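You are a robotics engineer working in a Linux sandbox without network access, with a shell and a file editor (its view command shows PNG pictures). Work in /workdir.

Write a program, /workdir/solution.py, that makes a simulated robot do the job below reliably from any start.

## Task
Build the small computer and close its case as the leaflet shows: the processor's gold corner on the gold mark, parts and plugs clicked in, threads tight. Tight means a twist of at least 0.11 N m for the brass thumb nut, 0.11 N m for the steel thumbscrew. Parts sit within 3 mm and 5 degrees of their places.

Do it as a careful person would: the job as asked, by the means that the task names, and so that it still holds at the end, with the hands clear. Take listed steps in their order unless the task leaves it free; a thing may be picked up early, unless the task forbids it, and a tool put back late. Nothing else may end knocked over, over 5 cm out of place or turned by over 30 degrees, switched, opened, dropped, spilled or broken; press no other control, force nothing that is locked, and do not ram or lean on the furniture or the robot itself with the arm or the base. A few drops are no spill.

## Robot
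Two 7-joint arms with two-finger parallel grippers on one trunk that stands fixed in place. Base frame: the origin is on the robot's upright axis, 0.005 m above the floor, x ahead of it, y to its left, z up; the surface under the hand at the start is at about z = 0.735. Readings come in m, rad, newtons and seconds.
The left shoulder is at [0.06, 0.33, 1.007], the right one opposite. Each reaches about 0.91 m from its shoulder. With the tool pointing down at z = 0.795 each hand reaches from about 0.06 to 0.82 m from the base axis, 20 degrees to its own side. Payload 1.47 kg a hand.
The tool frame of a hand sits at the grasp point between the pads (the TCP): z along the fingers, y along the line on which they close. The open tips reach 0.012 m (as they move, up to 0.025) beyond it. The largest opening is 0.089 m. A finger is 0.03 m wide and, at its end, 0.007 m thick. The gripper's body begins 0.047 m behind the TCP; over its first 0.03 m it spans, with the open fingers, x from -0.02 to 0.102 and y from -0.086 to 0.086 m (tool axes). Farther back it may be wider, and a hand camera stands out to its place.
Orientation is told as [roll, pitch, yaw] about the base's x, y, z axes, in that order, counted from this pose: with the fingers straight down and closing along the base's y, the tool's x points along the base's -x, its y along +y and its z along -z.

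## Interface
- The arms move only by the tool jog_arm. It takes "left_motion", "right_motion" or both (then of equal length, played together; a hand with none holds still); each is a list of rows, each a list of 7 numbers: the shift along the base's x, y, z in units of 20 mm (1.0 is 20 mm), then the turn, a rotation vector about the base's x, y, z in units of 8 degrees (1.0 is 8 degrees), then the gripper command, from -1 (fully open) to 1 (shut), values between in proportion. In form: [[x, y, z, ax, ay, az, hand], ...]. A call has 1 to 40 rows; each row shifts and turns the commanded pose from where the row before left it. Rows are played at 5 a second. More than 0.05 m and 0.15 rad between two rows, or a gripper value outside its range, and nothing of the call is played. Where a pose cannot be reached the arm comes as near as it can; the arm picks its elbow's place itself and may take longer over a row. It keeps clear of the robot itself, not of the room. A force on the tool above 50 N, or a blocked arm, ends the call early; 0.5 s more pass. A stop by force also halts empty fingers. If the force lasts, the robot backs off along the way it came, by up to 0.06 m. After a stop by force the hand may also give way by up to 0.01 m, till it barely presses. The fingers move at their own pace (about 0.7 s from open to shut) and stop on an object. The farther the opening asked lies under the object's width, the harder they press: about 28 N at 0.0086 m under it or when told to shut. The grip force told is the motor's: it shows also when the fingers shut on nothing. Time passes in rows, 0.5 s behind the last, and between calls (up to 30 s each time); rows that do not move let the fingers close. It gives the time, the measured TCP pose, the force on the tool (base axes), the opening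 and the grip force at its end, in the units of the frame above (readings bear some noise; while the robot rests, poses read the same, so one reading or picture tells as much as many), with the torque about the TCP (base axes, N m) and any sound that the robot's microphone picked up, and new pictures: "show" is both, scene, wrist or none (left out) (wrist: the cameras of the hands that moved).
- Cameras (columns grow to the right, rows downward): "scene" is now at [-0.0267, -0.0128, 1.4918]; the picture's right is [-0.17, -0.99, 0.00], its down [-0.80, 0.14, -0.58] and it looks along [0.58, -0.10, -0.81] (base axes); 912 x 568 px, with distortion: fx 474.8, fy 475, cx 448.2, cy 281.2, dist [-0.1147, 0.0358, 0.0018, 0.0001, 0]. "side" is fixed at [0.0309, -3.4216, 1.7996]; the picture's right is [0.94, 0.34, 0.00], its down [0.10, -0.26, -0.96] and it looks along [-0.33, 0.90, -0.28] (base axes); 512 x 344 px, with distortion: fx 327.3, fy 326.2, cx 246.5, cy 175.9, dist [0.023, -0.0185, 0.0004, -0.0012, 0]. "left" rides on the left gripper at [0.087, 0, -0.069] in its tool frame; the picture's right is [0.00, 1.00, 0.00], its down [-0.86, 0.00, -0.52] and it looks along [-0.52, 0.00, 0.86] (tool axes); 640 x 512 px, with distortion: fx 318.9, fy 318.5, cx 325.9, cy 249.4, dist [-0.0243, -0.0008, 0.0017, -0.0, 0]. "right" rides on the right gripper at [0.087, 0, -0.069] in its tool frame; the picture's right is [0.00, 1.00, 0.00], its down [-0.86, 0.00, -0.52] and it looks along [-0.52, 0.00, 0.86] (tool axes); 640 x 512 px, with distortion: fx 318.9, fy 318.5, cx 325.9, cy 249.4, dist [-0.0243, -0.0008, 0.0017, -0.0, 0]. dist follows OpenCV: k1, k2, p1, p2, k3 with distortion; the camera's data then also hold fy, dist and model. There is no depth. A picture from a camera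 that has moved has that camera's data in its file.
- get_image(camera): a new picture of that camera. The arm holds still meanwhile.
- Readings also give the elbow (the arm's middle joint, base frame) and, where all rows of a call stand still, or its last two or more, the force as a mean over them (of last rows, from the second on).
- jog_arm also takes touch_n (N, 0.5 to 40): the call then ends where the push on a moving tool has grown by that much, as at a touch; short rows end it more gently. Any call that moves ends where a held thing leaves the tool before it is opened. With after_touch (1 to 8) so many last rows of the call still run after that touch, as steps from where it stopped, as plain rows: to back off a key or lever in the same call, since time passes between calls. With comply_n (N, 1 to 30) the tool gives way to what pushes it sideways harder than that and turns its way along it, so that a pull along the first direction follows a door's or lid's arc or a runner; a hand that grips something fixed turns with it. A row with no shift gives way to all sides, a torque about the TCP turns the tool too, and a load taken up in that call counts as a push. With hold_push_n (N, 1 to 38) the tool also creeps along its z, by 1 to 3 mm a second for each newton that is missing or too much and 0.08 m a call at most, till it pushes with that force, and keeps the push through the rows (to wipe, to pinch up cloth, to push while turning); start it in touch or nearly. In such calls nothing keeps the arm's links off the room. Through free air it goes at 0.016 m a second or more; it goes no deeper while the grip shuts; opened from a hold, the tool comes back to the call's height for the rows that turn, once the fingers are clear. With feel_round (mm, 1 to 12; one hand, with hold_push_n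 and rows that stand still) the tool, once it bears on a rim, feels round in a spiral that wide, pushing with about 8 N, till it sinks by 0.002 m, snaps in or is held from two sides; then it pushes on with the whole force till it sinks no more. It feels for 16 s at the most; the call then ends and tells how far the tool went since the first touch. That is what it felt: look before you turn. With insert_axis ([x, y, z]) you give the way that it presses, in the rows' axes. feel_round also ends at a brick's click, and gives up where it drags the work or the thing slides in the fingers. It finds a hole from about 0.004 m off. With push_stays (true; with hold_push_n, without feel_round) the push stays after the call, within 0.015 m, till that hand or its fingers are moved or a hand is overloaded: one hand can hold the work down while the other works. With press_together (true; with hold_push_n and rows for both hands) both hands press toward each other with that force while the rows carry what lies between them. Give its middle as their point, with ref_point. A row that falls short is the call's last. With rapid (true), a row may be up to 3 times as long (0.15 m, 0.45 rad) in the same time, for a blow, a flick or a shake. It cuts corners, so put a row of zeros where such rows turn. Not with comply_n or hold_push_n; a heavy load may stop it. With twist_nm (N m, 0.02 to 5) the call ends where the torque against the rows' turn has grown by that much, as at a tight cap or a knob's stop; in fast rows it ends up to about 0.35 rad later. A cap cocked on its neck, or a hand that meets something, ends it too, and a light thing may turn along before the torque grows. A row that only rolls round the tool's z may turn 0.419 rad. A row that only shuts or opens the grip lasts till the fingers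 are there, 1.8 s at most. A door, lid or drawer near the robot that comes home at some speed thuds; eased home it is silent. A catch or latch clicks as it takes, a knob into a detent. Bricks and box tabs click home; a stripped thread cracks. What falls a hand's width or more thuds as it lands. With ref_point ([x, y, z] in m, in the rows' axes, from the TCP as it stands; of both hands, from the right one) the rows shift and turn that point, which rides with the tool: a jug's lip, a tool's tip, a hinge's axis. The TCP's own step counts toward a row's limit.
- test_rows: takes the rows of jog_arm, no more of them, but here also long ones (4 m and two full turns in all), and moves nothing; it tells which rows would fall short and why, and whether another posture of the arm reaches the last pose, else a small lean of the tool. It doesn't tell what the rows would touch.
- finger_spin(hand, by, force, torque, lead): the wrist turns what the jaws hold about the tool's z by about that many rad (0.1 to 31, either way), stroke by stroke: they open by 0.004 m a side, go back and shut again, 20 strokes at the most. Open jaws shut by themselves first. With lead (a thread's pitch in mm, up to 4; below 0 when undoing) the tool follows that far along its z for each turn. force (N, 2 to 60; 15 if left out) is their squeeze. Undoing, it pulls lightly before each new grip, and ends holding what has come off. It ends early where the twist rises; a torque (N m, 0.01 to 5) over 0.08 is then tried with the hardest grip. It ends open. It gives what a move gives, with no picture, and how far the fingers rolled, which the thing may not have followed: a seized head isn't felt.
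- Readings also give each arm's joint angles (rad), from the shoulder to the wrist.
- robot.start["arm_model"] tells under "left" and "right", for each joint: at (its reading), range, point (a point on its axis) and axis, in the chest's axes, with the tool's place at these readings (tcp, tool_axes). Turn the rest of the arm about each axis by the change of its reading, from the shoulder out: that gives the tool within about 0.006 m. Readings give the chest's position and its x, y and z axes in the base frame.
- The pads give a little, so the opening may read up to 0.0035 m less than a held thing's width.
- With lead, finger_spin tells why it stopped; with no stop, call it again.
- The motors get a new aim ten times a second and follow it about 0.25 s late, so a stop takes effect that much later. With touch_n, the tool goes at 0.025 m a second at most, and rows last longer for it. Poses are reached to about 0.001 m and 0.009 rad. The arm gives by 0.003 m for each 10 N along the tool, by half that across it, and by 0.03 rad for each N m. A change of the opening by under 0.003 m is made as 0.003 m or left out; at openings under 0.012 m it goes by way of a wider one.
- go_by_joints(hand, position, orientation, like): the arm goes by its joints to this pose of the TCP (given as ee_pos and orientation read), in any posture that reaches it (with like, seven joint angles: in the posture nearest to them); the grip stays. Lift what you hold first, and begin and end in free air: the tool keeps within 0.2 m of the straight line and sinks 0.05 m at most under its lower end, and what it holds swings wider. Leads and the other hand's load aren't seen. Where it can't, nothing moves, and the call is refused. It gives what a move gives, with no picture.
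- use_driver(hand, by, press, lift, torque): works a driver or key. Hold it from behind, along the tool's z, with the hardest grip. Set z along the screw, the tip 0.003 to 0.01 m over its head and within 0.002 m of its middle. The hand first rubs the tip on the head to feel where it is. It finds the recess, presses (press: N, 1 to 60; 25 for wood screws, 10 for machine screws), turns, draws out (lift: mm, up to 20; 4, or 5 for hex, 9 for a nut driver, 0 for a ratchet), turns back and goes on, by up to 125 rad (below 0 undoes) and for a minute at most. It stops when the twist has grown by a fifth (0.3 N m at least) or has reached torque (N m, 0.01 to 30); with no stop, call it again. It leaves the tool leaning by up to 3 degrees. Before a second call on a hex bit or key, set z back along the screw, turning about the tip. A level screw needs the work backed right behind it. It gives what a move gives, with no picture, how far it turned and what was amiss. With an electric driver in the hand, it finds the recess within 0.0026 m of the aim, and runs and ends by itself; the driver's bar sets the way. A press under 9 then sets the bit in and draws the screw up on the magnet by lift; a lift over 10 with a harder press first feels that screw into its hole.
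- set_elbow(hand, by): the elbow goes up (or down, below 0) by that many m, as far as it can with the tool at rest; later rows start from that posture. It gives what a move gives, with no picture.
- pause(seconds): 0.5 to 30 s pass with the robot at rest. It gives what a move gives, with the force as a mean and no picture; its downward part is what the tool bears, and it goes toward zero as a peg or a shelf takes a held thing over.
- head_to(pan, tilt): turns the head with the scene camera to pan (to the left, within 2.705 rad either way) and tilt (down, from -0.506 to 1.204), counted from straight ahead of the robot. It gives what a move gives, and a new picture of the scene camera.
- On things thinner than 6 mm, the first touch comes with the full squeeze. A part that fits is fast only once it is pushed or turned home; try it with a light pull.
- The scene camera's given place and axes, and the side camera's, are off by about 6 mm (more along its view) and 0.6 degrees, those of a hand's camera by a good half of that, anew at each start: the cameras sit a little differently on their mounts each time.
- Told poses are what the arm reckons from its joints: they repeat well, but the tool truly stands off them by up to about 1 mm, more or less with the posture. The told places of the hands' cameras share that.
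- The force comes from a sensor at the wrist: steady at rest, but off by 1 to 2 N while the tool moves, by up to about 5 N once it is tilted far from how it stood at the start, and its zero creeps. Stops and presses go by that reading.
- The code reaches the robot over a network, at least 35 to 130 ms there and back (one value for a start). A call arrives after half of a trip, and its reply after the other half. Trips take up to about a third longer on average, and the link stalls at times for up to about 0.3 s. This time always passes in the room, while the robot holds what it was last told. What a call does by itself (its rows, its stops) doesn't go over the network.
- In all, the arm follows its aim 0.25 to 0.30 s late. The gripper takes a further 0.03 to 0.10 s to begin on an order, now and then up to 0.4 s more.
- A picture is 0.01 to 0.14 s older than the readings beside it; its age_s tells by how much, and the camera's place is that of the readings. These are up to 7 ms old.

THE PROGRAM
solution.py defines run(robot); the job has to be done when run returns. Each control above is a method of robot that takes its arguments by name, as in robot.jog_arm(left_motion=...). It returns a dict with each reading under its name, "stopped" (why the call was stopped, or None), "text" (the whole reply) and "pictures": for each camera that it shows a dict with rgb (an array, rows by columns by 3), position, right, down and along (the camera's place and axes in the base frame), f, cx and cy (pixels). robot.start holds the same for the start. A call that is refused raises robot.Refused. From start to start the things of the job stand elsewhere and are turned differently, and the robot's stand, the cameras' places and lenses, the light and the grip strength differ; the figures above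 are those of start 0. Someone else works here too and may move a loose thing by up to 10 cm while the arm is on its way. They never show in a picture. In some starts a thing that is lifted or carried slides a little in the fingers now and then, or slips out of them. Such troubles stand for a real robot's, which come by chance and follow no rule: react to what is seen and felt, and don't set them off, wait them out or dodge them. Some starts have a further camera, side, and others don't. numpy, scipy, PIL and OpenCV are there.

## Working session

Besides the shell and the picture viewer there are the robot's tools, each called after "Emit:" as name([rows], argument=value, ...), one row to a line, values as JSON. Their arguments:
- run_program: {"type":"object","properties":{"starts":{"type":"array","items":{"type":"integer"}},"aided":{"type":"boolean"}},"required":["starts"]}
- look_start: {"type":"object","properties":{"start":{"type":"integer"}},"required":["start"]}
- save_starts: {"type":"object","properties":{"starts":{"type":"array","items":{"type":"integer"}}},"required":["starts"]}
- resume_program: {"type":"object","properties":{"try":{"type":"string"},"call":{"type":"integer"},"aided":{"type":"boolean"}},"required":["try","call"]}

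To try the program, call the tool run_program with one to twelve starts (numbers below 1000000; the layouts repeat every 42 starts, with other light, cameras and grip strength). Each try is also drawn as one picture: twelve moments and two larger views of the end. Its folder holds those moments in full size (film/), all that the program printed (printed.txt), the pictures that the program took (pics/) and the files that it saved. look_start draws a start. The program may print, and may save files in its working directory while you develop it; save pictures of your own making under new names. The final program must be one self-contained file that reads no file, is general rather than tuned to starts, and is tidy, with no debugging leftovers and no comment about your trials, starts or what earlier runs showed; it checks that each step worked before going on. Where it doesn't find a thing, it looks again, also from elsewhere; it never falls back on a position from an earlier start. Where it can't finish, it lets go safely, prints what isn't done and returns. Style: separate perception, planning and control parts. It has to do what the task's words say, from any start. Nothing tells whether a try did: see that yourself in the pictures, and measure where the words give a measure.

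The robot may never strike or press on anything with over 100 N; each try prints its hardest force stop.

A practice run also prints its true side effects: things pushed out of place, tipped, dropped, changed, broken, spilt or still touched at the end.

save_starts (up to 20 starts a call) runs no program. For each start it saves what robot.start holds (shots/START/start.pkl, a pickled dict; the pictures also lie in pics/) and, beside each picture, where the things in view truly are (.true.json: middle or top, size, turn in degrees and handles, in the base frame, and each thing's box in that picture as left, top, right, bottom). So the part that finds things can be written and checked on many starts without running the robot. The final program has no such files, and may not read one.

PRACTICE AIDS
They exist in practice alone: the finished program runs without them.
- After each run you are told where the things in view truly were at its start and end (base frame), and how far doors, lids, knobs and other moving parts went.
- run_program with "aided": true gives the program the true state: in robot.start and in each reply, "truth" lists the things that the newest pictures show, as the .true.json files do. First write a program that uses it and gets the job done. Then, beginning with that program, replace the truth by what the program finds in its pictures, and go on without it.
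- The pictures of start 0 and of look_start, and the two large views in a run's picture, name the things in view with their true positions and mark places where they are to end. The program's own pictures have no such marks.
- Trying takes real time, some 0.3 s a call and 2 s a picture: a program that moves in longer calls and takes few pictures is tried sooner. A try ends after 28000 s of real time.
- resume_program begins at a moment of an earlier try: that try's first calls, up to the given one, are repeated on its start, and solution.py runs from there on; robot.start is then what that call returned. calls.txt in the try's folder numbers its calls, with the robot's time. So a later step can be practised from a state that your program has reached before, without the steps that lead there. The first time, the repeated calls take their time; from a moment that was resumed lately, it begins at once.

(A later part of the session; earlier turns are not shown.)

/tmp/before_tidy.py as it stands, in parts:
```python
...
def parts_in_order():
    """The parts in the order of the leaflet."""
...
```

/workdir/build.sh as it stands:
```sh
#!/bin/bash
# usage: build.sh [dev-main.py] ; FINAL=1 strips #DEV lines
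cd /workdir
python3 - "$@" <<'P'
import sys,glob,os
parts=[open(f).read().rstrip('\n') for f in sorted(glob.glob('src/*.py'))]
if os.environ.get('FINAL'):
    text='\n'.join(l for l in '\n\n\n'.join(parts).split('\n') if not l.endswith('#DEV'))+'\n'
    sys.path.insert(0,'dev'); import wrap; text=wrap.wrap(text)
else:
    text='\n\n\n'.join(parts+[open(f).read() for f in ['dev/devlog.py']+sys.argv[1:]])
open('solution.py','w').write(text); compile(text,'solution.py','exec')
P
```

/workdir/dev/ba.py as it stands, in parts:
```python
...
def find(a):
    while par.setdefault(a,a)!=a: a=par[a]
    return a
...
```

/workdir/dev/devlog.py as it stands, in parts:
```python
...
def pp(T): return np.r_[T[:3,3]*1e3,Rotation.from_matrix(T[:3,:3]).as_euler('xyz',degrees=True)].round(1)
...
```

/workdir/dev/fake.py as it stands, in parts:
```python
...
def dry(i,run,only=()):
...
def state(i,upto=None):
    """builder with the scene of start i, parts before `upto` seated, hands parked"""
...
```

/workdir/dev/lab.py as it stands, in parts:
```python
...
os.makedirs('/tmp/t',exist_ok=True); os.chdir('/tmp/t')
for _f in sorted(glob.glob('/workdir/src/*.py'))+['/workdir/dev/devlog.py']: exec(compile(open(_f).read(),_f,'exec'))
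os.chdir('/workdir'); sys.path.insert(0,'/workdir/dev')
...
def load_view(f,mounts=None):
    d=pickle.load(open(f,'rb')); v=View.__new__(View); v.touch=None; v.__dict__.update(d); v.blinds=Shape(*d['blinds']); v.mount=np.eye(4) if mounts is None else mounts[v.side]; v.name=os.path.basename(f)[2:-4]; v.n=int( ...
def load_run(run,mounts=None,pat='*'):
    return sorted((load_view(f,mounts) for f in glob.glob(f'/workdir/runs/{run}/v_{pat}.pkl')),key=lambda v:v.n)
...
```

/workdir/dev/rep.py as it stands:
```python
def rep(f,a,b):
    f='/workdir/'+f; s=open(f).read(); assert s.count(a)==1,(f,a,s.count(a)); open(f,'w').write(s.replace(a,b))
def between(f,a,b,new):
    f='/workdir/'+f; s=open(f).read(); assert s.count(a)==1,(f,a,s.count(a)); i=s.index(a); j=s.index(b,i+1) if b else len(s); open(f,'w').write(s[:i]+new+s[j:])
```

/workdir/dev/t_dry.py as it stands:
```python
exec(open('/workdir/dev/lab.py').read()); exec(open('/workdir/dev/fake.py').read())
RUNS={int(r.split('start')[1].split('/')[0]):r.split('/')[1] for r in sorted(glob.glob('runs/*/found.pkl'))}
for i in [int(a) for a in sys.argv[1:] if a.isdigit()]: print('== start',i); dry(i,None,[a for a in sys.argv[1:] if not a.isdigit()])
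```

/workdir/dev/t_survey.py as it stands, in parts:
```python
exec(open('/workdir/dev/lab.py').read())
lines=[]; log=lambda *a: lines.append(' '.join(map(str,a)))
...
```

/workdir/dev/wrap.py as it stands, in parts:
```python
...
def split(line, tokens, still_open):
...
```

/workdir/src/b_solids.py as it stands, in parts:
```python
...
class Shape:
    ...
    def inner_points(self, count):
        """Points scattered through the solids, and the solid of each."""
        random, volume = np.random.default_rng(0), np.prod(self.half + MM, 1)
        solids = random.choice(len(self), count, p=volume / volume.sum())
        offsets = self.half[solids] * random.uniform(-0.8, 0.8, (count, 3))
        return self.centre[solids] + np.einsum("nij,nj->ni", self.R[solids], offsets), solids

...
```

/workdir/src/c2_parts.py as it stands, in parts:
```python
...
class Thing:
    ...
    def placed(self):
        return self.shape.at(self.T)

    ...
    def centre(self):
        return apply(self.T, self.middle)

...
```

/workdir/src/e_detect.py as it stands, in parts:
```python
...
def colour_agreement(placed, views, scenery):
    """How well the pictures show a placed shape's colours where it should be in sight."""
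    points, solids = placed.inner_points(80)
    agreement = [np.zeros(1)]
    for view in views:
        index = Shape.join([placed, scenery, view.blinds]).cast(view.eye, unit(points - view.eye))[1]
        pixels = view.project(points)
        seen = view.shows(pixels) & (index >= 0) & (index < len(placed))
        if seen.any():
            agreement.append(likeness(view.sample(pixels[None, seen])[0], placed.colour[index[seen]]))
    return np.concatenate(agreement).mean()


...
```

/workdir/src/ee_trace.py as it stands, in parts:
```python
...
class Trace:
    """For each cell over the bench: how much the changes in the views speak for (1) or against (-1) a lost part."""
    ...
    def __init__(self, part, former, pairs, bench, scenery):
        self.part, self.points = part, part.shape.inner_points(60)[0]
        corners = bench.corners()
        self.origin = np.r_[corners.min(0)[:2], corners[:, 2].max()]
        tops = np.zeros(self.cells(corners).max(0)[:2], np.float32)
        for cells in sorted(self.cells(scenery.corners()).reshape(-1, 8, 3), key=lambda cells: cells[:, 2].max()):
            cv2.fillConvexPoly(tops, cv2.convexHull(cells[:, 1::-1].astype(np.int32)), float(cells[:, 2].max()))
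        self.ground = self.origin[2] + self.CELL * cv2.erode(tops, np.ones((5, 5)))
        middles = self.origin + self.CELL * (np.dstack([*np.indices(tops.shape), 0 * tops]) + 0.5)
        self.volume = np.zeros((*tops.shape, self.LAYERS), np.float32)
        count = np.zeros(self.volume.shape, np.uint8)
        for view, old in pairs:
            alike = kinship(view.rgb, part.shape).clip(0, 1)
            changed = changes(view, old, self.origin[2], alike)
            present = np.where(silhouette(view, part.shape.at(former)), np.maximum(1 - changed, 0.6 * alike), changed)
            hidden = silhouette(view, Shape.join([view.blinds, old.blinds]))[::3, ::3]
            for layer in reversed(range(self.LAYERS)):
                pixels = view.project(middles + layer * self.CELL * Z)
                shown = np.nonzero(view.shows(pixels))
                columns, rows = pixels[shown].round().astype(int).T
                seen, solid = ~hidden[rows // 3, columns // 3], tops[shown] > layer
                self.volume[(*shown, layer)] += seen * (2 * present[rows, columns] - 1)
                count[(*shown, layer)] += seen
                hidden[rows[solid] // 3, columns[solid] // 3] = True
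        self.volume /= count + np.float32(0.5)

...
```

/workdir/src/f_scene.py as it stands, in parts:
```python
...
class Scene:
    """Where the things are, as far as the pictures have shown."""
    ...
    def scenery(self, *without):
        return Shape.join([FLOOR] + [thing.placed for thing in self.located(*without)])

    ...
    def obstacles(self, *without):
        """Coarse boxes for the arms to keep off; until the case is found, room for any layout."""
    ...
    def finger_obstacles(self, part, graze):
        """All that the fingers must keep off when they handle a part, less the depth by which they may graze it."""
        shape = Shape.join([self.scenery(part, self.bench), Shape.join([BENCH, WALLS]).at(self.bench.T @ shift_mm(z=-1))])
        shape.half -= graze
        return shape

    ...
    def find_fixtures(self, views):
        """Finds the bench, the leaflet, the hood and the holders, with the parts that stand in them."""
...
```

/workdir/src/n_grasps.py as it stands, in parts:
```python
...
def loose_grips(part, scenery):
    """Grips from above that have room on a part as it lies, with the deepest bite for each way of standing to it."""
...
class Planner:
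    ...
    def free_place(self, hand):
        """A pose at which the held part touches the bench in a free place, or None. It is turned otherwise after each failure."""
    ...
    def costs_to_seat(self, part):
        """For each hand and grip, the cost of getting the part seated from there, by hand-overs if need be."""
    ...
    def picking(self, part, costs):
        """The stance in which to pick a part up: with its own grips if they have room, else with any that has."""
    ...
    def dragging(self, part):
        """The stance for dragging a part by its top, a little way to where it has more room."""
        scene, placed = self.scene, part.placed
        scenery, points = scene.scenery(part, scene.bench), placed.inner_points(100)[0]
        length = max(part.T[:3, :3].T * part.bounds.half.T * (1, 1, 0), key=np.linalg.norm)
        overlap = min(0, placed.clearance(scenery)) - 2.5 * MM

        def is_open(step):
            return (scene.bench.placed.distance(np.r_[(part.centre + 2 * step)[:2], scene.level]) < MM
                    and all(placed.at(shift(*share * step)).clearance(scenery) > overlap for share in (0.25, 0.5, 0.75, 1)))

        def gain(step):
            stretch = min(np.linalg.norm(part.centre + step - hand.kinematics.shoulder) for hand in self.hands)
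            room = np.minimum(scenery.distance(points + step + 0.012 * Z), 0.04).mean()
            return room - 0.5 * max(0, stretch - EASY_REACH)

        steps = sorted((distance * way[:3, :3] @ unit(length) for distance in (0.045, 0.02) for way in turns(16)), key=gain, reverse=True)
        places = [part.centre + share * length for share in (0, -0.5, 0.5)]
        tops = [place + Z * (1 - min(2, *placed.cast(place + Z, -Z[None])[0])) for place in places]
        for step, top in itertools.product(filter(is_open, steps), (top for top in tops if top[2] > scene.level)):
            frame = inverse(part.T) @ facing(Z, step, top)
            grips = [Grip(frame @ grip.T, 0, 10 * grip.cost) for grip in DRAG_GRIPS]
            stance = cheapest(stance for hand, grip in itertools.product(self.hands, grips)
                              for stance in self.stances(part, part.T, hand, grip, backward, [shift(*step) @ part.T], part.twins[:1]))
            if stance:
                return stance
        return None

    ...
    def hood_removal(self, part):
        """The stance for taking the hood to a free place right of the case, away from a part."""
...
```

```bash
cd /workdir && cat > dev/lint.py <<'P'
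import ast,builtins,dis,sys,re,collections
src=open('/workdir/solution.py').read(); code=compile(src,'s','exec'); G={'__name__':'s'}; import types; m=types.ModuleType('s'); sys.modules['s']=m; exec(code,m.__dict__); G=m.__dict__
def walk(c):
    ins=list(dis.get_instructions(c))
    for i in ins:
        if i.opname=='LOAD_GLOBAL' and i.argval not in G and not hasattr(builtins,i.argval): print('UNDEFINED',i.argval,c.co_name)
    for k in c.co_consts:
        if isinstance(k,types.CodeType): walk(k)
walk(code)
tree=ast.parse(src); words=collections.Counter(re.findall(r'\w+',src))
for n in ast.walk(tree):
    if isinstance(n,(ast.FunctionDef,ast.ClassDef)):
        if words[n.name]<2 and not n.name.startswith('__') and n.name!='run': print('UNUSED',n.name)
    if isinstance(n,ast.FunctionDef):
        st={x.id for x in ast.walk(n) if isinstance(x,ast.Name) and isinstance(x.ctx,ast.Store)}|{a.arg for a in n.args.args}; ld={x.id for x in ast.walk(n) if isinstance(x,ast.Name) and isinstance(x.ctx,ast.Load)}
        for v in st-ld-{'_','self','cls'}: print('UNUSED LOCAL',n.name,v)
loads={x.id for x in ast.walk(tree) if isinstance(x,ast.Name) and isinstance(x.ctx,ast.Load)}
for g in G:
    if g not in loads and not g.startswith('__') and g!='run': print('UNUSED GLOBAL',g)
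al={x.attr for x in ast.walk(tree) if isinstance(x,ast.Attribute) and isinstance(x.ctx,ast.Load)}
for x in ast.walk(tree):
    if isinstance(x,ast.Attribute) and isinstance(x.ctx,ast.Store) and x.attr not in al: print('UNREAD ATTR',x.attr)
    if isinstance(x,ast.ClassDef):
        for f in x.body:
            if isinstance(f,ast.FunctionDef) and f.name not in al and not f.name.startswith('__'): print('UNUSED METHOD',f.name)
print('lint done', max(map(len,src.split('\n'))))
P
python3 dev/lint.py; cat > /tmp/cmp.py <<'P'
import sys,types,numpy as np,dataclasses
def load(n,f):
    m=types.ModuleType(n); sys.modules[n]=m; exec(compile(open(f).read(),f,'exec'),m.__dict__); return m
A=load('a','/tmp/before_tidy.py'); B=load('b','/workdir/solution.py')
def flat(x):
    if hasattr(x,'__dict__') and not isinstance(x,np.ndarray): 
        d=dict(x.__dict__)
        if 'pitch' in d: d['threaded']=bool(d.pop('pitch'))
        return {k:flat(v) for k,v in sorted(d.items())}
    if isinstance(x,np.ndarray): return x.tolist()
    if isinstance(x,(list,tuple)): return [flat(v) for v in x]
    return x
print([flat(a)==flat(b) for a,b in zip(A.parts_in_order(),B.parts_in_order(),strict=True)])
P
python3 /tmp/cmp.py; cat dev/dry.sh; ls runs/03[34]_*/t_*.pkl | head -20; cat dev/fake.py | head -60
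```

```text
UNUSED LOCAL colour_agreement solids
lint done 120
[True, True, True, True, True, True, True, True, True, True, True, True, True, True, True, True, True, True, True]
#!/bin/bash
cd /workdir; export OMP_NUM_THREADS=1 OPENBLAS_NUM_THREADS=1
python3 dev/t_dry.py "$@" 2>&1 | tee /tmp/dry_$1.out | grep -vE "^      #|over seat|down\?|clicked|pressed|started|centre by|RESULT|watch $|FELT|top at|cpu" | sed 's/\[[^]]*\]//g' | tr -d '\n' | sed 's/PART/\n/g; s/== /\n==/g; s/  */ /g' | grep -E "==|pick|FAILED|GAVEUP" | cut -c1-${W:-400}
runs/033_start113/t_1016_clock-cell.pkl
runs/033_start113/t_1051_clock-cell.pkl
runs/033_start113/t_1094_clock-cell.pkl
runs/033_start113/t_1124_clock-cell.pkl
runs/033_start113/t_1157_clock-cell.pkl
runs/033_start113/t_1196_clock-cell.pkl
runs/033_start113/t_474_clock-cell.pkl
runs/033_start113/t_516_clock-cell.pkl
runs/033_start113/t_541_clock-cell.pkl
runs/033_start113/t_588_clock-cell.pkl
runs/033_start113/t_632_clock-cell.pkl
runs/033_start113/t_673_clock-cell.pkl
runs/033_start113/t_704_clock-cell.pkl
runs/033_start113/t_734_clock-cell.pkl
runs/033_start113/t_768_clock-cell.pkl
runs/033_start113/t_866_clock-cell.pkl
runs/033_start113/t_909_clock-cell.pkl
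runs/033_start113/t_934_clock-cell.pkl
runs/033_start113/t_966_clock-cell.pkl
runs/033_start115/t_120_processor.pkl
class Fake:
    """kinematic stand-in"""
    class Refused(Exception): pass
    def __init__(s,i):
        s.start=pickle.load(open(f'/workdir/shots/{i}/start.pkl' if i<12 else f'/workdir/known/{i}_start.pkl','rb')); s.d=dict(s.start,stopped=None); s.d.pop('arm_model'); s.d['pictures']=pickle.load(open('/workdir/shots/0/start.pkl','rb'))['pictures']; s.H={k:Hand(s,k,s.d) for k in('left','right')}
    def go_by_joints(s,hand,position,orientation,like): s.d.update({hand+'_ee_pos':position,hand+'_orientation':orientation,hand+'_joint angles':like}); s.d['time']+=2.5; s.d['stopped']=None; return dict(s.d)
    def jog_arm(s,**k):
        far={}
        for side,h in s.H.items():
            T=h.T
            for r in k.get(side+'_motion',[]):
                T=pose((turn(np.array(r[3:6])*8*DEG)@T)[:3,:3],T[:3,3]+np.array(r[:3])*.02); s.d[side+'_width']=max((1-r[6])*WIDEST/2,s.w.get(side,0)); s.d['time']+=.2
            if side+'_motion' in k:
                Q=h.kinematics.postures(T)
                while not len(Q): T=stepped(T,0.2*step_between(T,h.T)); Q=h.kinematics.postures(T); far['out of reach']=1
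                q=Q[np.abs(Q-h.joints).max(1).argmin()]
                s.go_by_joints(side,T[:3,3],Rotation.from_matrix((T@TOOL_DOWN)[:3,:3]).as_euler('xyz'),q); s.d['time']-=2
        s.last=str(k.keys()); return dict(s.d,stopped='twist' if 'twist_nm' in k else None,**far)
    last=''; w={}
    def finger_spin(s,**k): return dict(s.d,stopped='torque asked')
    def get_image(s,camera): return s.d
def dry(i,run,only=()):
    global save_view,ATTEMPTS
    save_view=lambda *a:None; ATTEMPTS=4
    R=Fake(i); B=Builder(R); S=B.scene; F=pickle.load(open(f'/workdir/known/{i}.pkl','rb'))[1]
    def fc(v): S.case.T=F[0]; S.bench.T=F[1]; S.leaflet.T=F[0]@shift(.18,.33); return True
    def ff(v):
        log('views',len(v))
        for t,T in zip(S.things,F): t.T=T
        return True
    S.find_case=fc; S.calibrate=lambda *v:True; S.orient=lambda *a:None; S.find_fixtures=ff; B.track_down=lambda p:False; S.find=lambda p,v,t=None:setattr(p,'astray',False) or 1; S.follow=lambda *a,**k:True; S.anchor=lambda v:[np.eye(4)]*len(v)
    g=B.grasp
    def grasp(st,p,*a): R.w[st.hand.side]=st.grip.width; return g(st,p,*a)
    B.grasp=grasp; S.settle=lambda *a:None; sd=B.screw_down; B.screw_down=lambda *a:sd(*a) or True; ph=B.press_home; B.press_home=lambda p:ph(p) or B.planner.pressing(p) is not None
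    def pr(h,*a): h.clicked=True; return 0
    B.press=pr; B.start_thread=lambda h:None; ld=B.lay_down
    def lay(h):
        p=h.part; ld(h); m=apply(p.T,p.middle); r=min((flat_pose(0,0,S.level,a*DEG)@r for r in p.rests for a in range(0,360,5)),key=lambda T:min(gap(T@w,p.T)[1] for w in p.twins)); p.T=shift(*(m-apply(r,p.middle))[:2])@r
    B.lay_down=lay
    B.survey()
    for p in S.parts:
        t=time.time(); log('PART',p.name)
        try:
            if not only or any(o in p.name for o in only): persist(B.install,p)
        except Exception as e: log('GAVEUP',p.name,e if isinstance(e,Failed) else traceback.format_exc())
        for h in B.hands: h.part=None
        p.T=S.case.T@p.seat; p.seated=True; p.home=('case',p.seat); log('  cpu %.1f'%(time.time()-t))
    log('calls',NCALL[0],'time',R.d['time']); return B
def state(i,upto=None):
    """builder with the scene of start i, parts before `upto` seated, hands parked"""
    global save_view
    save_view=lambda *a:None
    R=Fake(i); B=Builder(R); S=B.scene
    for t,T in zip(S.things,pickle.load(open(f'/workdir/known/{i}.pkl','rb'))[1]): t.T=T
    for h in B.hands: h.swing(B.planner.parked[h])
    for p in S.parts:
        if upto is None or upto in p.name: return B,S,B.planner,p
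        p.T=S.case.T@p.seat; p.seated=True; p.home=('case',p.seat)
```

```bash
cd /workdir && python3 - <<'P'
exec(open('/workdir/dev/rep.py').read())
rep('src/b_solids.py','"""Points scattered through the solids, and the solid of each."""','"""Points scattered through the solids."""')
rep('src/b_solids.py','self.R[solids], offsets), solids','self.R[solids], offsets)')
rep('src/e_detect.py','''    points, solids = placed.inner_points(80)
    agreement = [np.zeros(1)]''','''    points, agreement = placed.inner_points(80), [np.zeros(1)]''')
rep('src/ee_trace.py','inner_points(60)[0]','inner_points(60)')
rep('src/n_grasps.py','inner_points(100)[0]','inner_points(100)')
P
grep -n inner_points src/* dev/exp.py | cut -c1-120; mkdir -p /tmp/old && tar xzf backups/src_0730.tgz -C /tmp/old && cat > dev/regress.py <<'P'
import sys,hashlib
SRC=sys.argv[1]
exec(open('/workdir/dev/lab.py').read().replace("'/workdir/src/*.py'","SRC+'/*.py'")); exec(open('/workdir/dev/fake.py').read())
note_fit=lambda *a:None
fc=Scene.follow_case; Scene.follow_case=lambda s,v:[]
dry(130,None)
Scene.follow_case=fc
B,S,P,p=state(131,'rear thumb')
g=list(loose_grips(p,S.finger_obstacles(p,0))); print(len(g),sum(x.cost for x in g))
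d=P.dragging(p); print(d.cost,pp(d.later[0])); d=P.hood_removal(p); print(d.cost)
st=P.picking(p,P.costs_to_seat(p)); h=st.hand; h.part,h.grip=p,st.grip; print(pp(P.free_place(h))); h.part=None
for run,f in (('033_start113','t_474_clock-cell'),('033_start115','t_120_processor')):
    d=pickle.load(open(f'/workdir/runs/{run}/{f}.pkl','rb')); M=pickle.load(open(f'/workdir/runs/{run}/known.pkl','rb'))[0]
    V=lambda n:load_view(glob.glob(f'/workdir/runs/{run}/v_{n:03d}_*')[0],M)
    S=Scene(parts_in_order())
    for t,(T,home,seated,misses) in zip(S.things,d['things']): t.T,t.home,t.seated,t.misses=T,home,seated,misses
    p=next(p for p in S.parts if p.name==d['part'])
    tr=Trace(p,d['former'],[(V(a),V(b)) for a,b in d['pairs']],S.bench.placed,S.scenery(p)); print(S.find(p,[V(n) for n in d['views']],tr),pp(p.T))
views=load_run('033_start115',M,'*survey'); S2=Scene(parts_in_order()); print(S2.obstacles().centre.sum()); S2.case.T=S.case.T; print(S2.find_fixtures(views))
for p in (S2.parts[10],S2.parts[-1]): print(S2.find(p,views),pp(p.T))
P
export OMP_NUM_THREADS=1; (python3 dev/regress.py /tmp/old/src > /tmp/r_old.txt 2>&1 & python3 dev/regress.py /workdir/src > /tmp/r_new.txt 2>&1; wait); wc -l /tmp/r_old.txt /tmp/r_new.txt; diff <(grep -v cpu /tmp/r_old.txt) <(grep -v cpu /tmp/r_new.txt) | head; tail -3 /tmp/r_new.txt | cut -c1-200; grep -E "FAILED|GAVEUP" /tmp/r_new.txt | head
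```

```text
src/b_solids.py:75:    def inner_points(self, count):
src/e_detect.py:17:    points, agreement = placed.inner_points(80), [np.zeros(1)]
src/ee_trace.py:18:        self.part, self.points = part, part.shape.inner_points(60)
src/n_grasps.py:266:        scenery, points = scene.scenery(part, scene.bench), placed.inner_points(100)
  2043 /tmp/r_old.txt
  2043 /tmp/r_new.txt
  4086 total
78c78
<       #67 t=139.7 L jog {'touch_n': 14} p /tmp/old/src/s_skills.py:645: UserWarning: Gimbal lock detected. Setting third angle to zero since it is not possible to uniquely determine all angles.
---
>       #67 t=139.7 L jog {'touch_n': 14} p /workdir/src/s_skills.py:656: UserWarning: Gimbal lock detected. Setting third angle to zero since it is not possible to uniquely determine all angles.
80c80
< /tmp/old/src/r_hand.py:114: UserWarning: Gimbal lock detected. Setting third angle to zero since it is not possible to uniquely determine all angles.
---
> /workdir/src/r_hand.py:114: UserWarning: Gimbal lock detected. Setting third angle to zero since it is not possible to uniquely determine all angles.
search right thumbscrew (0.29 s0.27 c0.77 p0.00 n222 [ 282. -205.  757.]) (0.23 s0.37 c0.33 p0.00 n198 [435. 336. 757.]) (0.18 s0.30 c0.31 p0.00 n169 [ 631. -252.  757.])
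    settle right thumbscrew 0.42 0.43 [-0.01 -0.01 -0.07 -0.1  -0.   -0.  ] [ 0.21  0.01 -0.22  0.01 -0.81  0.  ]
0.47333179810867204 [ 298.3 -209.6  755.4 -163.1   90.     0. ]
FAILED Blocked: the right hand was stopped on its way
FAILED Blocked: the right hand was stopped on its way
FAILED Blocked: the right hand was stopped on its way
FAILED Blocked: the right hand was stopped on its way
GAVEUP left thumbscrew the right hand was stopped on its way
FAILED Blocked: the left hand was stopped on its way
FAILED Blocked: the left hand was stopped on its way
FAILED Blocked: the left hand was stopped on its way
```

```bash
cd /workdir && grep -n "PART left thumb" /tmp/r_new.txt; awk '/PART left thumb/{f=1} f' /tmp/r_new.txt | grep -m1 -B16 FAILED | cut -c1-190; grep -n -i "RESULT\|PART" runs/033_start130/log.txt | tail -5 | cut -c1-150
```

```text
1316:PART left thumbscrew
  over seat [ 0.   0.  16.3 -0.  -0.   0. ]
      #1053 t=2028.1 R jog  p [616.3 110.1 912. ] err [0. 0. 0.] F [0. 0. 0.] w 18.0  
      #1054 t=2031.0 R jog {'touch_n': 3} p [616.3 110.1 898.7] err [ 0.  0. -0.] F [0. 0. 0.] w 18.0  
  down? [-0.  0. -3. -0. -0. -0.]
      #1055 t=2036.9 R jog  p [615.7 109.5 895.3] err [ 0.  0. -0.] F [0. 0. 0.] w 18.0  
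  wiggled 0.6 [-0.5   0.89 -6.34  0.22  0.1   0.03] [0. 0. 0.]
      #1056 t=2038.0 R jog  p [615.7 109.5 895.3] err [ 0.  0. -0.] F [0. 0. 0.] w 18.0  
      #1057 t=2043.9 R jog  p [615.7 109.5 892. ] err [ 0.  0. -0.] F [0. 0. 0.] w 18.0  
  wiggled 1.2 [-0.51  0.9  -9.67  0.22  0.1   0.03] [0. 0. 0.]
      #1058 t=2045.0 R jog  p [615.7 109.5 892. ] err [ 0.  0. -0.] F [0. 0. 0.] w 18.0  
  FELT left thumbscrew [-0.51  0.9  -9.67  0.22  0.1   0.03]
      #1059 t=2047.5 L go_  p [ 400.  340. 1130.] err [0. 0. 0.] F [0. 0. 0.] w 3.5   q [-0.12 -0.44  0.07  2.    0.03  1.59 -0.06]
  started [-0.51  0.9  -9.67  0.22  0.1   0.03]
  centre by [ 4.61  0.7  -8.5  -0.24  0.1  -0.  ]
      #1060 t=2048.2 R jog  p [615.7 109.5 892. ] err [ 0.  0. -0.] F [0. 0. 0.] w 26.0  
      #1061 t=2051.5 R jog  p [616.5 110.8 894. ] err [-3.  -4.9 -7.6] F [0. 0. 0.] w 26.0  {'out of reach': 1}
FAILED Blocked: the right hand was stopped on its way
1581:  RESULT left thumbscrew [ 0.27  0.56  0.54  0.09 -0.06 -0.  ]
1582:PART right thumbscrew cpu 224
1667:  RESULT right thumbscrew [ 1.63 -0.36  4.85  1.81 -2.02 -0.  ]
1669:PART right thumbscrew cpu 245
1817:  RESULT right thumbscrew [ 1.82 -1.39 -2.89 -1.77 -0.27 -0.  ]
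```

```bash
cd /workdir && ./build.sh dev/full.py && tail -12 solution.py | cut -c1-100 && tar czf backups/src_0735.tgz src && df -h /workdir | tail -1 && free -m | head -2
```

```text
def _wrap():
    N=int(os.getcwd().split('start')[-1]); sv,ins=Builder.survey,Builder.install
    def survey(B):
        sv(B); M={h.side:h.mount for h in B.hands}; F=[t.T for t in B.scene.things]
        pickle.dump((M,B.scene.case.T),open('cal.pkl','wb')); pickle.dump(F,open('found.pkl','wb'))
        pickle.dump((M,F),open('known.pkl','wb')); pickle.dump({k:v for k,v in B.hands[0].robot.star
    def install(B,part):
        TAG[0]=part.name.replace(' ','-'); log('PART',part.name,'cpu %.0f'%time.process_time()); ret
    Builder.survey,Builder.install=survey,install
_wrap()
/dev/vda        252G   28G   55G  34% /
               total        used        free      shared  buff/cache   available
Mem:            3984         430        3462          13         380        3554
```

Emit:
run_program(starts=[134,135,136,137,138,139,140,141,142,143,144,145])

```text
start 134: the program ran to its end; ended at 2711 s after 1471 calls; force stops 0; side effects: none; picture: runs/035_start134/film.png
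truly, at the start (base frame, m): black case hood middle [0.606, -0.389, 0.816], turned 175.0 degrees; square processor middle [0.489, 0.135, 0.759], turned -104.0 degrees; low fan cooler middle [0.611, 0.315, 0.76], turned -106.0 degrees; blue memory module middle [0.814, 0.431, 0.762], turned -100.0 degrees; blue memory module middle [0.807, 0.393, 0.762], turned -100.0 degrees; green network card middle [0.801, 0.345, 0.783], turned -100.0 degrees; red sound card middle [0.793, 0.299, 0.783], turned -100.0 degrees; solid-state disk middle [0.653, 0.469, 0.795], turned -80.0 degrees; solid-state disk middle [0.614, 0.462, 0.795], turned -80.0 degrees; solid-state disk middle [0.574, 0.455, 0.795], turned -80.0 degrees; clock cell middle [0.475, 0.08, 0.754], turned -104.0 degrees; brass thumb nut middle [0.514, 0.366, 0.747], turned -54.0 degrees; brass thumb nut middle [0.48, -0.034, 0.747], turned -8.0 degrees; orange heat sink middle [0.51, 0.281, 0.75], turned -34.0 degrees; white case fan middle [0.578, 0.241, 0.753], turned -8.0 degrees; black power plug middle [0.658, -0.164, 0.792], turned 76.0 degrees
truly, at the end (base frame, m): black case hood middle [0.64, -0.008, 0.822], turned -104.0 degrees; low fan cooler middle [0.648, 0.043, 0.787], turned -104.0 degrees; green network card middle [0.732, 0.115, 0.794], turned -104.0 degrees; red sound card middle [0.722, 0.076, 0.794], turned -104.0 degrees; clock cell middle [0.572, 0.085, 0.766], turned -103.0 degrees; orange heat sink middle [0.61, 0.13, 0.767], turned -104.0 degrees; white case fan middle [0.741, -0.007, 0.82], turned -104.0 degrees; steel thumbscrew middle [0.72, -0.109, 0.867], turned -60.0 degrees; steel thumbscrew middle [0.758, 0.042, 0.867], turned 38.0 degrees
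The computer is built and its case is closed.

start 135: the program ran to its end; ended at 2635 s after 1438 calls; force stops 0; side effects: none; picture: runs/035_start135/film.png
truly, at the start (base frame, m): black case hood middle [0.65, -0.421, 0.806], turned 40.0 degrees; square processor middle [0.334, 0.025, 0.749], turned -80.0 degrees; low fan cooler middle [0.409, 0.228, 0.75], turned -178.0 degrees; blue memory module middle [0.51, 0.438, 0.752], turned -75.0 degrees; blue memory module middle [0.52, 0.402, 0.752], turned -75.0 degrees; green network card middle [0.534, 0.355, 0.773], turned -75.0 degrees; red sound card middle [0.545, 0.31, 0.773], turned -75.0 degrees; solid-state disk middle [0.342, 0.342, 0.785], turned -94.0 degrees; solid-state disk middle [0.302, 0.345, 0.785], turned -94.0 degrees; solid-state disk middle [0.262, 0.348, 0.785], turned -94.0 degrees; clock cell middle [0.344, -0.031, 0.744], turned -80.0 degrees; brass thumb nut middle [0.291, 0.239, 0.737], turned 114.0 degrees; brass thumb nut middle [0.33, -0.162, 0.739], turned -36.0 degrees; orange heat sink middle [0.496, 0.153, 0.74], turned 18.0 degrees; white case fan middle [0.331, 0.154, 0.743], turned -73.0 degrees; black power plug middle [0.612, -0.192, 0.782], turned 100.0 degrees
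truly, at the end (base frame, m): black case hood middle [0.531, -0.058, 0.812], turned -79.0 degrees; low fan cooler middle [0.517, -0.009, 0.777], turned 100.0 degrees; blue memory module middle [0.53, -0.083, 0.763], turned -80.0 degrees; green network card middle [0.564, 0.092, 0.784], turned -79.0 degrees; red sound card middle [0.571, 0.053, 0.784], turned -81.0 degrees; solid-state disk middle [0.461, -0.198, 0.792], turned -80.0 degrees; solid-state disk middle [0.491, -0.193, 0.792], turned -80.0 degrees; solid-state disk middle [0.52, -0.187, 0.792], turned 100.0 degrees; white case fan middle [0.623, -0.015, 0.81], turned -80.0 degrees; steel thumbscrew middle [0.617, 0.037, 0.857], turned 62.0 degrees; steel thumbscrew middle [0.645, -0.117, 0.857], turned -77.0 degrees; disk holder middle [0.302, 0.345, 0.745], turned -94.0 degrees; card holder middle [0.528, 0.371, 0.744], turned -75.0 degrees
The computer is built and its case is closed.

start 136: the program ran to its end; ended at 2642 s after 1427 calls; force stops 0; side effects: none; picture: runs/035_start136/film.png
truly, at the start (base frame, m): black case hood middle [0.651, -0.392, 0.824], turned 180.0 degrees; square processor middle [0.358, 0.055, 0.766], turned -78.0 degrees; low fan cooler middle [0.322, 0.228, 0.768], turned 114.0 degrees; blue memory module middle [0.532, 0.454, 0.77], turned -59.0 degrees; blue memory module middle [0.552, 0.421, 0.77], turned -59.0 degrees; green network card middle [0.578, 0.38, 0.791], turned -59.0 degrees; red sound card middle [0.602, 0.34, 0.791], turned -59.0 degrees; solid-state disk middle [0.367, 0.359, 0.803], turned -87.0 degrees; solid-state disk middle [0.327, 0.357, 0.803], turned -87.0 degrees; solid-state disk middle [0.287,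 0.355, 0.803], turned -87.0 degrees; clock cell middle [0.37, -0.001, 0.762], turned -78.0 degrees; brass thumb nut middle [0.412, -0.013, 0.755], turned -167.0 degrees; brass thumb nut middle [0.452, -0.184, 0.755], turned -17.0 degrees; orange heat sink middle [0.421, 0.17, 0.758], turned -146.0 degrees; white case fan middle [0.602, 0.22, 0.76], turned 113.0 degrees; black power plug middle [0.641, -0.154, 0.799], turned 102.0 degrees
truly, at the end (base frame, m): black case hood middle [0.556, -0.023, 0.83], turned -78.0 degrees; low fan cooler middle [0.541, 0.027, 0.795], turned 102.0 degrees; blue memory module middle [0.557, -0.047, 0.781], turned -78.0 degrees; green network card middle [0.586, 0.129, 0.802], turned -78.0 degrees; red sound card middle [0.594, 0.09, 0.802], turned -78.0 degrees; clock cell middle [0.455, 0.033, 0.774], turned 102.0 degrees; orange heat sink middle [0.47, 0.09, 0.775], turned 102.0 degrees; white case fan middle [0.647, 0.023, 0.828], turned -78.0 degrees; steel thumbscrew middle [0.64, 0.075, 0.874], turned -145.0 degrees; steel thumbscrew middle [0.673, -0.078, 0.874], turned -47.0 degrees; disk holder middle [0.327, 0.357, 0.763], turned -87.0 degrees; card holder middle [0.568, 0.393, 0.761], turned -59.0 degrees
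The computer is built and its case is closed.

start 137: the program ran to its end; ended at 2606 s after 1451 calls; force stops 0; side effects: none; picture: runs/035_start137/film.png
truly, at the start (base frame, m): black case hood middle [0.568, -0.422, 0.814], turned -122.0 degrees; square processor middle [0.41, 0.166, 0.757], turned -95.0 degrees; low fan cooler middle [0.495, 0.335, 0.758], turned -78.0 degrees; blue memory module middle [0.676, 0.476, 0.76], turned -89.0 degrees; blue memory module middle [0.676, 0.438, 0.76], turned -89.0 degrees; green network card middle [0.679, 0.389, 0.781], turned -89.0 degrees; red sound card middle [0.679, 0.343, 0.781], turned -89.0 degrees; solid-state disk middle [0.539, 0.476, 0.793], turned -92.0 degrees; solid-state disk middle [0.499, 0.477, 0.793], turned -92.0 degrees; solid-state disk middle [0.459, 0.479, 0.793], turned -92.0 degrees; clock cell middle [0.405, 0.11, 0.752], turned -95.0 degrees; brass thumb nut middle [0.331, -0.1, 0.745], turned -8.0 degrees; brass thumb nut middle [0.374, -0.152, 0.745], turned -89.0 degrees; orange heat sink middle [0.475, 0.249, 0.748], turned -87.0 degrees; white case fan middle [0.659, 0.241, 0.751], turned -124.0 degrees; black power plug middle [0.594, -0.15, 0.79], turned 82.0 degrees
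truly, at the end (base frame, m): black case hood middle [0.558, 0.003, 0.82], turned -97.0 degrees; low fan cooler middle [0.561, 0.054, 0.785], turned 83.0 degrees; green network card middle [0.636, 0.135, 0.792], turned -98.0 degrees; red sound card middle [0.631, 0.095, 0.792], turned -97.0 degrees; steel thumbscrew middle [0.65, -0.089, 0.865], turned -167.0 degrees; steel thumbscrew middle [0.67, 0.066, 0.865], turned 137.0 degrees; disk holder middle [0.498, 0.477, 0.753], turned -92.0 degrees
The computer is built and its case is closed.

start 138: the program ran to its end; ended at 2672 s after 1460 calls; force stops 1, the hardest at 50 N; side effects: none; picture: runs/035_start138/film.png
truly, at the start (base frame, m): black case hood middle [0.492, -0.406, 0.81], turned -5.0 degrees; square processor middle [0.395, 0.131, 0.752], turned -99.0 degrees; low fan cooler middle [0.428, 0.25, 0.754], turned 68.0 degrees; blue memory module middle [0.674, 0.451, 0.756], turned -81.0 degrees; blue memory module middle [0.68, 0.414, 0.756], turned -81.0 degrees; green network card middle [0.689, 0.366, 0.777], turned -81.0 degrees; red sound card middle [0.696, 0.32, 0.777], turned -81.0 degrees; solid-state disk middle [0.504, 0.435, 0.789], turned -97.0 degrees; solid-state disk middle [0.464, 0.44, 0.789], turned -97.0 degrees; solid-state disk middle [0.425, 0.446, 0.789], turned -97.0 degrees; clock cell middle [0.386, 0.075, 0.748], turned -99.0 degrees; brass thumb nut middle [0.494, -0.241, 0.741], turned 97.0 degrees; brass thumb nut middle [0.338, -0.199, 0.741], turned 55.0 degrees; orange heat sink middle [0.561, 0.241, 0.744], turned -124.0 degrees; white case fan middle [0.658, 0.224, 0.746], turned 106.0 degrees; black power plug middle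 [0.583, -0.167, 0.785], turned 81.0 degrees
truly, at the end (base frame, m): black case hood middle [0.553, -0.015, 0.816], turned -99.0 degrees; low fan cooler middle [0.556, 0.038, 0.781], turned -99.0 degrees; green network card middle [0.634, 0.117, 0.788], turned -100.0 degrees; red sound card middle [0.628, 0.077, 0.788], turned -98.0 degrees; solid-state disk middle [0.439, -0.122, 0.796], turned -99.0 degrees; solid-state disk middle [0.469, -0.127, 0.796], turned -99.0 degrees; solid-state disk middle [0.499, -0.132, 0.796], turned 81.0 degrees; steel thumbscrew middle [0.666, 0.047, 0.86], turned -142.0 degrees; steel thumbscrew middle [0.64, -0.107, 0.86], turned 42.0 degrees; disk holder middle [0.464, 0.44, 0.749], turned -97.0 degrees
The computer is built and its case is closed.

start 139: the program ran to its end; ended at 2730 s after 1469 calls; force stops 0; side effects: none; picture: runs/035_start139/film.png
truly, at the start (base frame, m): black case hood middle [0.553, -0.321, 0.823], turned -79.0 degrees; square processor middle [0.332, 0.189, 0.766], turned -79.0 degrees; low fan cooler middle [0.319, 0.298, 0.767], turned -40.0 degrees; blue memory module middle [0.509, 0.559, 0.769], turned -77.0 degrees; blue memory module middle [0.517, 0.522, 0.769], turned -77.0 degrees; green network card middle [0.53, 0.474, 0.79], turned -77.0 degrees; red sound card middle [0.541, 0.43, 0.79], turned -77.0 degrees; solid-state disk middle [0.381, 0.469, 0.802], turned -87.0 degrees; solid-state disk middle [0.342, 0.467, 0.802], turned -87.0 degrees; solid-state disk middle [0.302, 0.465, 0.802], turned -87.0 degrees; clock cell middle [0.343, 0.133, 0.761], turned -79.0 degrees; brass thumb nut middle [0.357, -0.19, 0.755], turned 167.0 degrees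; brass thumb nut middle [0.38, -0.116, 0.755], turned -92.0 degrees; orange heat sink middle [0.662, 0.301, 0.757], turned 140.0 degrees; white case fan middle [0.451, 0.302, 0.76], turned -2.0 degrees; black power plug middle [0.61, -0.069, 0.799], turned 102.0 degrees
truly, at the end (base frame, m): black case hood middle [0.525, 0.063, 0.829], turned -77.0 degrees; low fan cooler middle [0.509, 0.112, 0.794], turned -77.0 degrees; green network card middle [0.552, 0.214, 0.802], turned -77.0 degrees; red sound card middle [0.56, 0.174, 0.802], turned -77.0 degrees; white case fan middle [0.614, 0.109, 0.828], turned -77.0 degrees; steel thumbscrew middle [0.641, 0.008, 0.874], turned 104.0 degrees; steel thumbscrew middle [0.607, 0.16, 0.874], turned -76.0 degrees; disk holder middle [0.342, 0.467, 0.762], turned -87.0 degrees; card holder middle [0.525, 0.49, 0.761], turned -76.0 degrees
The computer is built and its case is closed.

start 140: the program ran to its end; ended at 2841 s after 1497 calls; force stops 0; side effects: none; picture: runs/035_start140/film.png
truly, at the start (base frame, m): black case hood middle [0.536, -0.454, 0.821], turned 163.0 degrees; square processor middle [0.451, 0.088, 0.763], turned -104.0 degrees; low fan cooler middle [0.524, 0.24, 0.765], turned -99.0 degrees; blue memory module middle [0.812, 0.373, 0.767], turned -95.0 degrees; blue memory module middle [0.809, 0.335, 0.767], turned -95.0 degrees; green network card middle [0.807, 0.286, 0.788], turned -95.0 degrees; red sound card middle [0.803, 0.24, 0.788], turned -95.0 degrees; solid-state disk middle [0.646, 0.341, 0.8], turned -91.0 degrees; solid-state disk middle [0.606, 0.342, 0.8], turned -91.0 degrees; solid-state disk middle [0.566, 0.342, 0.8], turned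 -91.0 degrees; clock cell middle [0.437, 0.033, 0.759], turned -104.0 degrees; brass thumb nut middle [0.6, 0.207, 0.752], turned 135.0 degrees; brass thumb nut middle [0.351, -0.279, 0.752], turned 152.0 degrees; orange heat sink middle [0.548, 0.467, 0.755], turned 26.0 degrees; white case fan middle [0.687, 0.149, 0.757], turned -35.0 degrees; black power plug middle [0.613, -0.225, 0.797], turned 76.0 degrees
truly, at the end (base frame, m): black case hood middle [0.595, -0.069, 0.827], turned -104.0 degrees; low fan cooler middle [0.604, -0.018, 0.792], turned -105.0 degrees; blue memory module middle [0.585, -0.092, 0.778], turned -104.0 degrees; green network card middle [0.688, 0.053, 0.799], turned -104.0 degrees; red sound card middle [0.679, 0.014, 0.799], turned -104.0 degrees; white case fan middle [0.697, -0.069, 0.825], turned -105.0 degrees; steel thumbscrew middle [0.714, -0.02, 0.872], turned 140.0 degrees; steel thumbscrew middle [0.675, -0.171, 0.872], turned -98.0 degrees; disk holder middle [0.606, 0.342, 0.76], turned -91.0 degrees
The computer is built and its case is closed.

start 141: the program ran to its end; ended at 2653 s after 1426 calls; force stops 0; side effects: none; picture: runs/035_start141/film.png
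truly, at the start (base frame, m): black case hood middle [0.613, -0.439, 0.813], turned -22.0 degrees; square processor middle [0.378, 0.053, 0.755], turned -80.0 degrees; low fan cooler middle [0.417, 0.287, 0.757], turned -82.0 degrees; blue memory module middle [0.563, 0.403, 0.759], turned -79.0 degrees; blue memory module middle [0.57, 0.366, 0.759], turned -79.0 degrees; green network card middle [0.58, 0.318, 0.78], turned -80.0 degrees; red sound card middle [0.589, 0.273, 0.78], turned -80.0 degrees; solid-state disk middle [0.387, 0.422, 0.792], turned -63.0 degrees; solid-state disk middle [0.352, 0.404, 0.792], turned -63.0 degrees; solid-state disk middle [0.316, 0.386, 0.792], turned -63.0 degrees; clock cell middle [0.387, -0.003, 0.75], turned -80.0 degrees; brass thumb nut middle [0.456, -0.114, 0.744], turned 1.0 degrees; brass thumb nut middle [0.647, 0.205, 0.744], turned -141.0 degrees; orange heat sink middle [0.432, 0.186, 0.747], turned -5.0 degrees; white case fan middle [0.485, 0.47, 0.749], turned -7.0 degrees; black power plug middle [0.653, -0.167, 0.788], turned 100.0 degrees
truly, at the end (base frame, m): black case hood middle [0.573, -0.031, 0.819], turned -80.0 degrees; low fan cooler middle [0.56, 0.019, 0.784], turned -80.0 degrees; green network card middle [0.608, 0.118, 0.791], turned -80.0 degrees; red sound card middle [0.615, 0.079, 0.791], turned -80.0 degrees; solid-state disk middle [0.502, -0.171, 0.799], turned 100.0 degrees; solid-state disk middle [0.532, -0.166, 0.799], turned 99.0 degrees; white case fan middle [0.666, 0.011, 0.817], turned -80.0 degrees; steel thumbscrew middle [0.661, 0.063, 0.863], turned -33.0 degrees; steel thumbscrew middle [0.687, -0.091, 0.863], turned -1.0 degrees; disk holder middle [0.351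, 0.404, 0.752], turned -64.0 degrees; card holder middle [0.575, 0.336, 0.75], turned -79.0 degrees
The computer is built and its case is closed.

start 142: the program ran to its end; ended at 2909 s after 1608 calls; force stops 0; side effects: none; picture: runs/035_start142/film.png
truly, at the start (base frame, m): black case hood middle [0.561, -0.414, 0.812], turned -109.0 degrees; square processor middle [0.337, 0.128, 0.754], turned -98.0 degrees; low fan cooler middle [0.398, 0.274, 0.756], turned -13.0 degrees; blue memory module middle [0.566, 0.44, 0.758], turned -96.0 degrees; blue memory module middle [0.562, 0.402, 0.758], turned -96.0 degrees; green network card middle [0.558, 0.353, 0.779], turned -96.0 degrees; red sound card middle [0.553, 0.308, 0.779], turned -96.0 degrees; solid-state disk middle [0.426, 0.427, 0.791], turned -100.0 degrees; solid-state disk middle [0.386, 0.434, 0.791], turned -100.0 degrees; solid-state disk middle [0.347, 0.441, 0.791], turned -100.0 degrees; clock cell middle [0.33, 0.072, 0.75], turned -98.0 degrees; brass thumb nut middle [0.551, 0.234, 0.743], turned -153.0 degrees; brass thumb nut middle [0.247, 0.015, 0.74], turned 60.0 degrees; orange heat sink middle [0.659, 0.195, 0.746], turned -142.0 degrees; white case fan middle [0.465, 0.216, 0.766], turned -90.0 degrees; black power plug middle [0.526, -0.166, 0.787], turned 82.0 degrees
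truly, at the end (base frame, m): black case hood middle [0.492, -0.013, 0.818], turned -97.0 degrees; low fan cooler middle [0.493, 0.038, 0.783], turned 83.0 degrees; green network card middle [0.569, 0.12, 0.79], turned -98.0 degrees; red sound card middle [0.564, 0.08, 0.79], turned -98.0 degrees; solid-state disk middle [0.382, -0.125, 0.798], turned -97.0 degrees; solid-state disk middle [0.411, -0.129, 0.798], turned 82.0 degrees; solid-state disk middle [0.441, -0.133, 0.798], turned -97.0 degrees; white case fan middle [0.592, 0.0, 0.816], turned -97.0 degrees; steel thumbscrew middle [0.603, 0.051, 0.862], turned 137.0 degrees; steel thumbscrew middle [0.582, -0.104, 0.862], turned -175.0 degrees; disk holder middle [0.386, 0.434, 0.751], turned -100.0 degrees; card holder middle [0.558, 0.367, 0.749], turned -97.0 degrees
The computer is built and its case is closed.

start 143: the program ran to its end; ended at 3298 s after 1815 calls; force stops 0; side effects: none; picture: runs/035_start143/film.png
truly, at the start (base frame, m): black case hood middle [0.43, -0.405, 0.811], turned -77.0 degrees; square processor middle [0.272, 0.099, 0.753], turned -88.0 degrees; low fan cooler middle [0.369, 0.239, 0.755], turned -177.0 degrees; blue memory module middle [0.49, 0.432, 0.757], turned -90.0 degrees; blue memory module middle [0.49, 0.394, 0.757], turned -90.0 degrees; green network card middle [0.491, 0.345, 0.778], turned -91.0 degrees; red sound card middle [0.491, 0.299, 0.778], turned -91.0 degrees; solid-state disk middle [0.37, 0.414, 0.79], turned -94.0 degrees; solid-state disk middle [0.33, 0.417, 0.79], turned -94.0 degrees; solid-state disk middle [0.29, 0.419, 0.79], turned -94.0 degrees; clock cell middle [0.274, 0.042, 0.749], turned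 -88.0 degrees; brass thumb nut middle [0.29, 0.225, 0.742], turned 61.0 degrees; brass thumb nut middle [0.249, -0.053, 0.743], turned -7.0 degrees; orange heat sink middle [0.293, 0.325, 0.745], turned 142.0 degrees; white case fan middle [0.606, 0.287, 0.747], turned -64.0 degrees; black power plug middle [0.513, -0.158, 0.786], turned 92.0 degrees
truly, at the end (base frame, m): black case hood middle [0.453, -0.014, 0.817], turned -89.0 degrees; low fan cooler middle [0.447, 0.039, 0.782], turned -88.0 degrees; green network card middle [0.51, 0.131, 0.789], turned -89.0 degrees; red sound card middle [0.511, 0.091, 0.789], turned -89.0 degrees; white case fan middle [0.551, 0.016, 0.815], turned -88.0 degrees; steel thumbscrew middle [0.554, 0.068, 0.861], turned -119.0 degrees; steel thumbscrew middle [0.557, -0.088, 0.861], turned -86.0 degrees; card holder middle [0.49, 0.36, 0.748], turned -91.0 degrees; disk holder middle [0.331, 0.43, 0.75], turned -87.0 degrees
The computer is built and its case is closed.

start 144: the program ran to its end; ended at 3128 s after 1704 calls; force stops 4, the hardest at 104 N; side effects: none; picture: runs/035_start144/film.png
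truly, at the start (base frame, m): black case hood middle [0.383, -0.519, 0.808], turned 79.0 degrees; square processor middle [0.376, 0.067, 0.751], turned -99.0 degrees; low fan cooler middle [0.452, 0.24, 0.752], turned -99.0 degrees; blue memory module middle [0.628, 0.384, 0.754], turned -97.0 degrees; blue memory module middle [0.623, 0.346, 0.754], turned -97.0 degrees; green network card middle [0.619, 0.297, 0.775], turned -97.0 degrees; red sound card middle [0.613, 0.252, 0.775], turned -97.0 degrees; solid-state disk middle [0.493, 0.35, 0.787], turned -93.0 degrees; solid-state disk middle [0.453, 0.353, 0.787], turned -93.0 degrees; solid-state disk middle [0.413, 0.355, 0.787], turned -93.0 degrees; clock cell middle [0.367, 0.01, 0.746], turned -99.0 degrees; brass thumb nut middle [0.407, 0.123, 0.739], turned -46.0 degrees; brass thumb nut middle [0.346, 0.122, 0.739], turned -121.0 degrees; orange heat sink middle [0.421, 0.177, 0.742], turned -78.0 degrees; white case fan middle [0.609, 0.163, 0.745], turned 26.0 degrees; black power plug middle [0.567, -0.229, 0.784], turned 81.0 degrees
truly, at the end (base frame, m): black case hood middle [0.535, -0.075, 0.814], turned -98.0 degrees; low fan cooler middle [0.536, -0.023, 0.779], turned 82.0 degrees; green network card middle [0.613, 0.057, 0.786], turned -98.0 degrees; red sound card middle [0.607, 0.018, 0.786], turned -98.0 degrees; white case fan middle [0.634, -0.063, 0.812], turned -98.0 degrees; steel thumbscrew middle [0.624, -0.167, 0.859], turned 164.0 degrees; steel thumbscrew middle [0.646, -0.013, 0.859], turned -90.0 degrees; disk holder middle [0.452, 0.353, 0.747], turned -93.0 degrees
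The computer is built and its case is closed.

start 145: the program ran to its end; ended at 362 s after 261 calls; force stops 0; side effects: none; picture: runs/035_start145/film.png
truly, at the start (base frame, m): black case hood middle [0.374, -0.446, 0.806], turned -90.0 degrees; square processor middle [0.277, 0.055, 0.749], turned -91.0 degrees; low fan cooler middle [0.259, 0.184, 0.75], turned 10.0 degrees; blue memory module middle [0.566, 0.367, 0.752], turned -93.0 degrees; blue memory module middle [0.564, 0.329, 0.752], turned -93.0 degrees; green network card middle [0.563, 0.28, 0.773], turned -93.0 degrees; red sound card middle [0.56, 0.234, 0.773], turned -93.0 degrees; solid-state disk middle [0.426, 0.351, 0.785], turned -96.0 degrees; solid-state disk middle [0.386, 0.355, 0.785], turned -96.0 degrees; solid-state disk middle [0.347, 0.359, 0.785], turned -96.0 degrees; clock cell middle [0.276, -0.002, 0.744], turned -91.0 degrees; brass thumb nut middle [0.208, 0.02, 0.737], turned 121.0 degrees; brass thumb nut middle [0.537, -0.329, 0.737], turned 0.0 degrees; orange heat sink middle [0.314, 0.445, 0.74], turned -88.0 degrees; white case fan middle [0.385, 0.205, 0.743], turned 14.0 degrees; black power plug middle [0.494, -0.207, 0.782], turned 90.0 degrees
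truly, at the end (base frame, m): black case hood middle [0.374, -0.446, 0.806], turned -90.0 degrees; square processor middle [0.435, -0.009, 0.755], turned -91.0 degrees; low fan cooler middle [0.435, -0.008, 0.777], turned -90.0 degrees; blue memory module middle [0.566, 0.367, 0.752], turned -93.0 degrees; blue memory module middle [0.564, 0.329, 0.752], turned -93.0 degrees; green network card middle [0.563, 0.28, 0.773], turned -93.0 degrees; red sound card middle [0.56, 0.234, 0.773], turned -93.0 degrees; solid-state disk middle [0.426, 0.351, 0.785], turned -96.0 degrees; solid-state disk middle [0.386, 0.355, 0.785], turned -96.0 degrees; solid-state disk middle [0.347, 0.359, 0.785], turned -96.0 degrees; clock cell middle [0.276, -0.002, 0.744], turned -91.0 degrees; brass thumb nut middle [0.489, 0.019, 0.76], turned -12.0 degrees; brass thumb nut middle [0.537, -0.329, 0.737], turned 0.0 degrees; orange heat sink middle [0.314, 0.445, 0.74], turned -88.0 degrees; white case fan middle [0.385, 0.205, 0.743], turned 14.0 degrees; black power plug middle [0.494, -0.207, 0.782], turned 90.0 degrees
Gave up, as the robot refused a move: it found no way there; nothing moved.
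Not done: rear thumb nut, front thumb nut, clock cell, heat sink, left memory module, right memory module, sound card, network card, case fan, data plug, power plug, rear disk, middle disk, front disk, hood, left thumbscrew, right thumbscrew.
```

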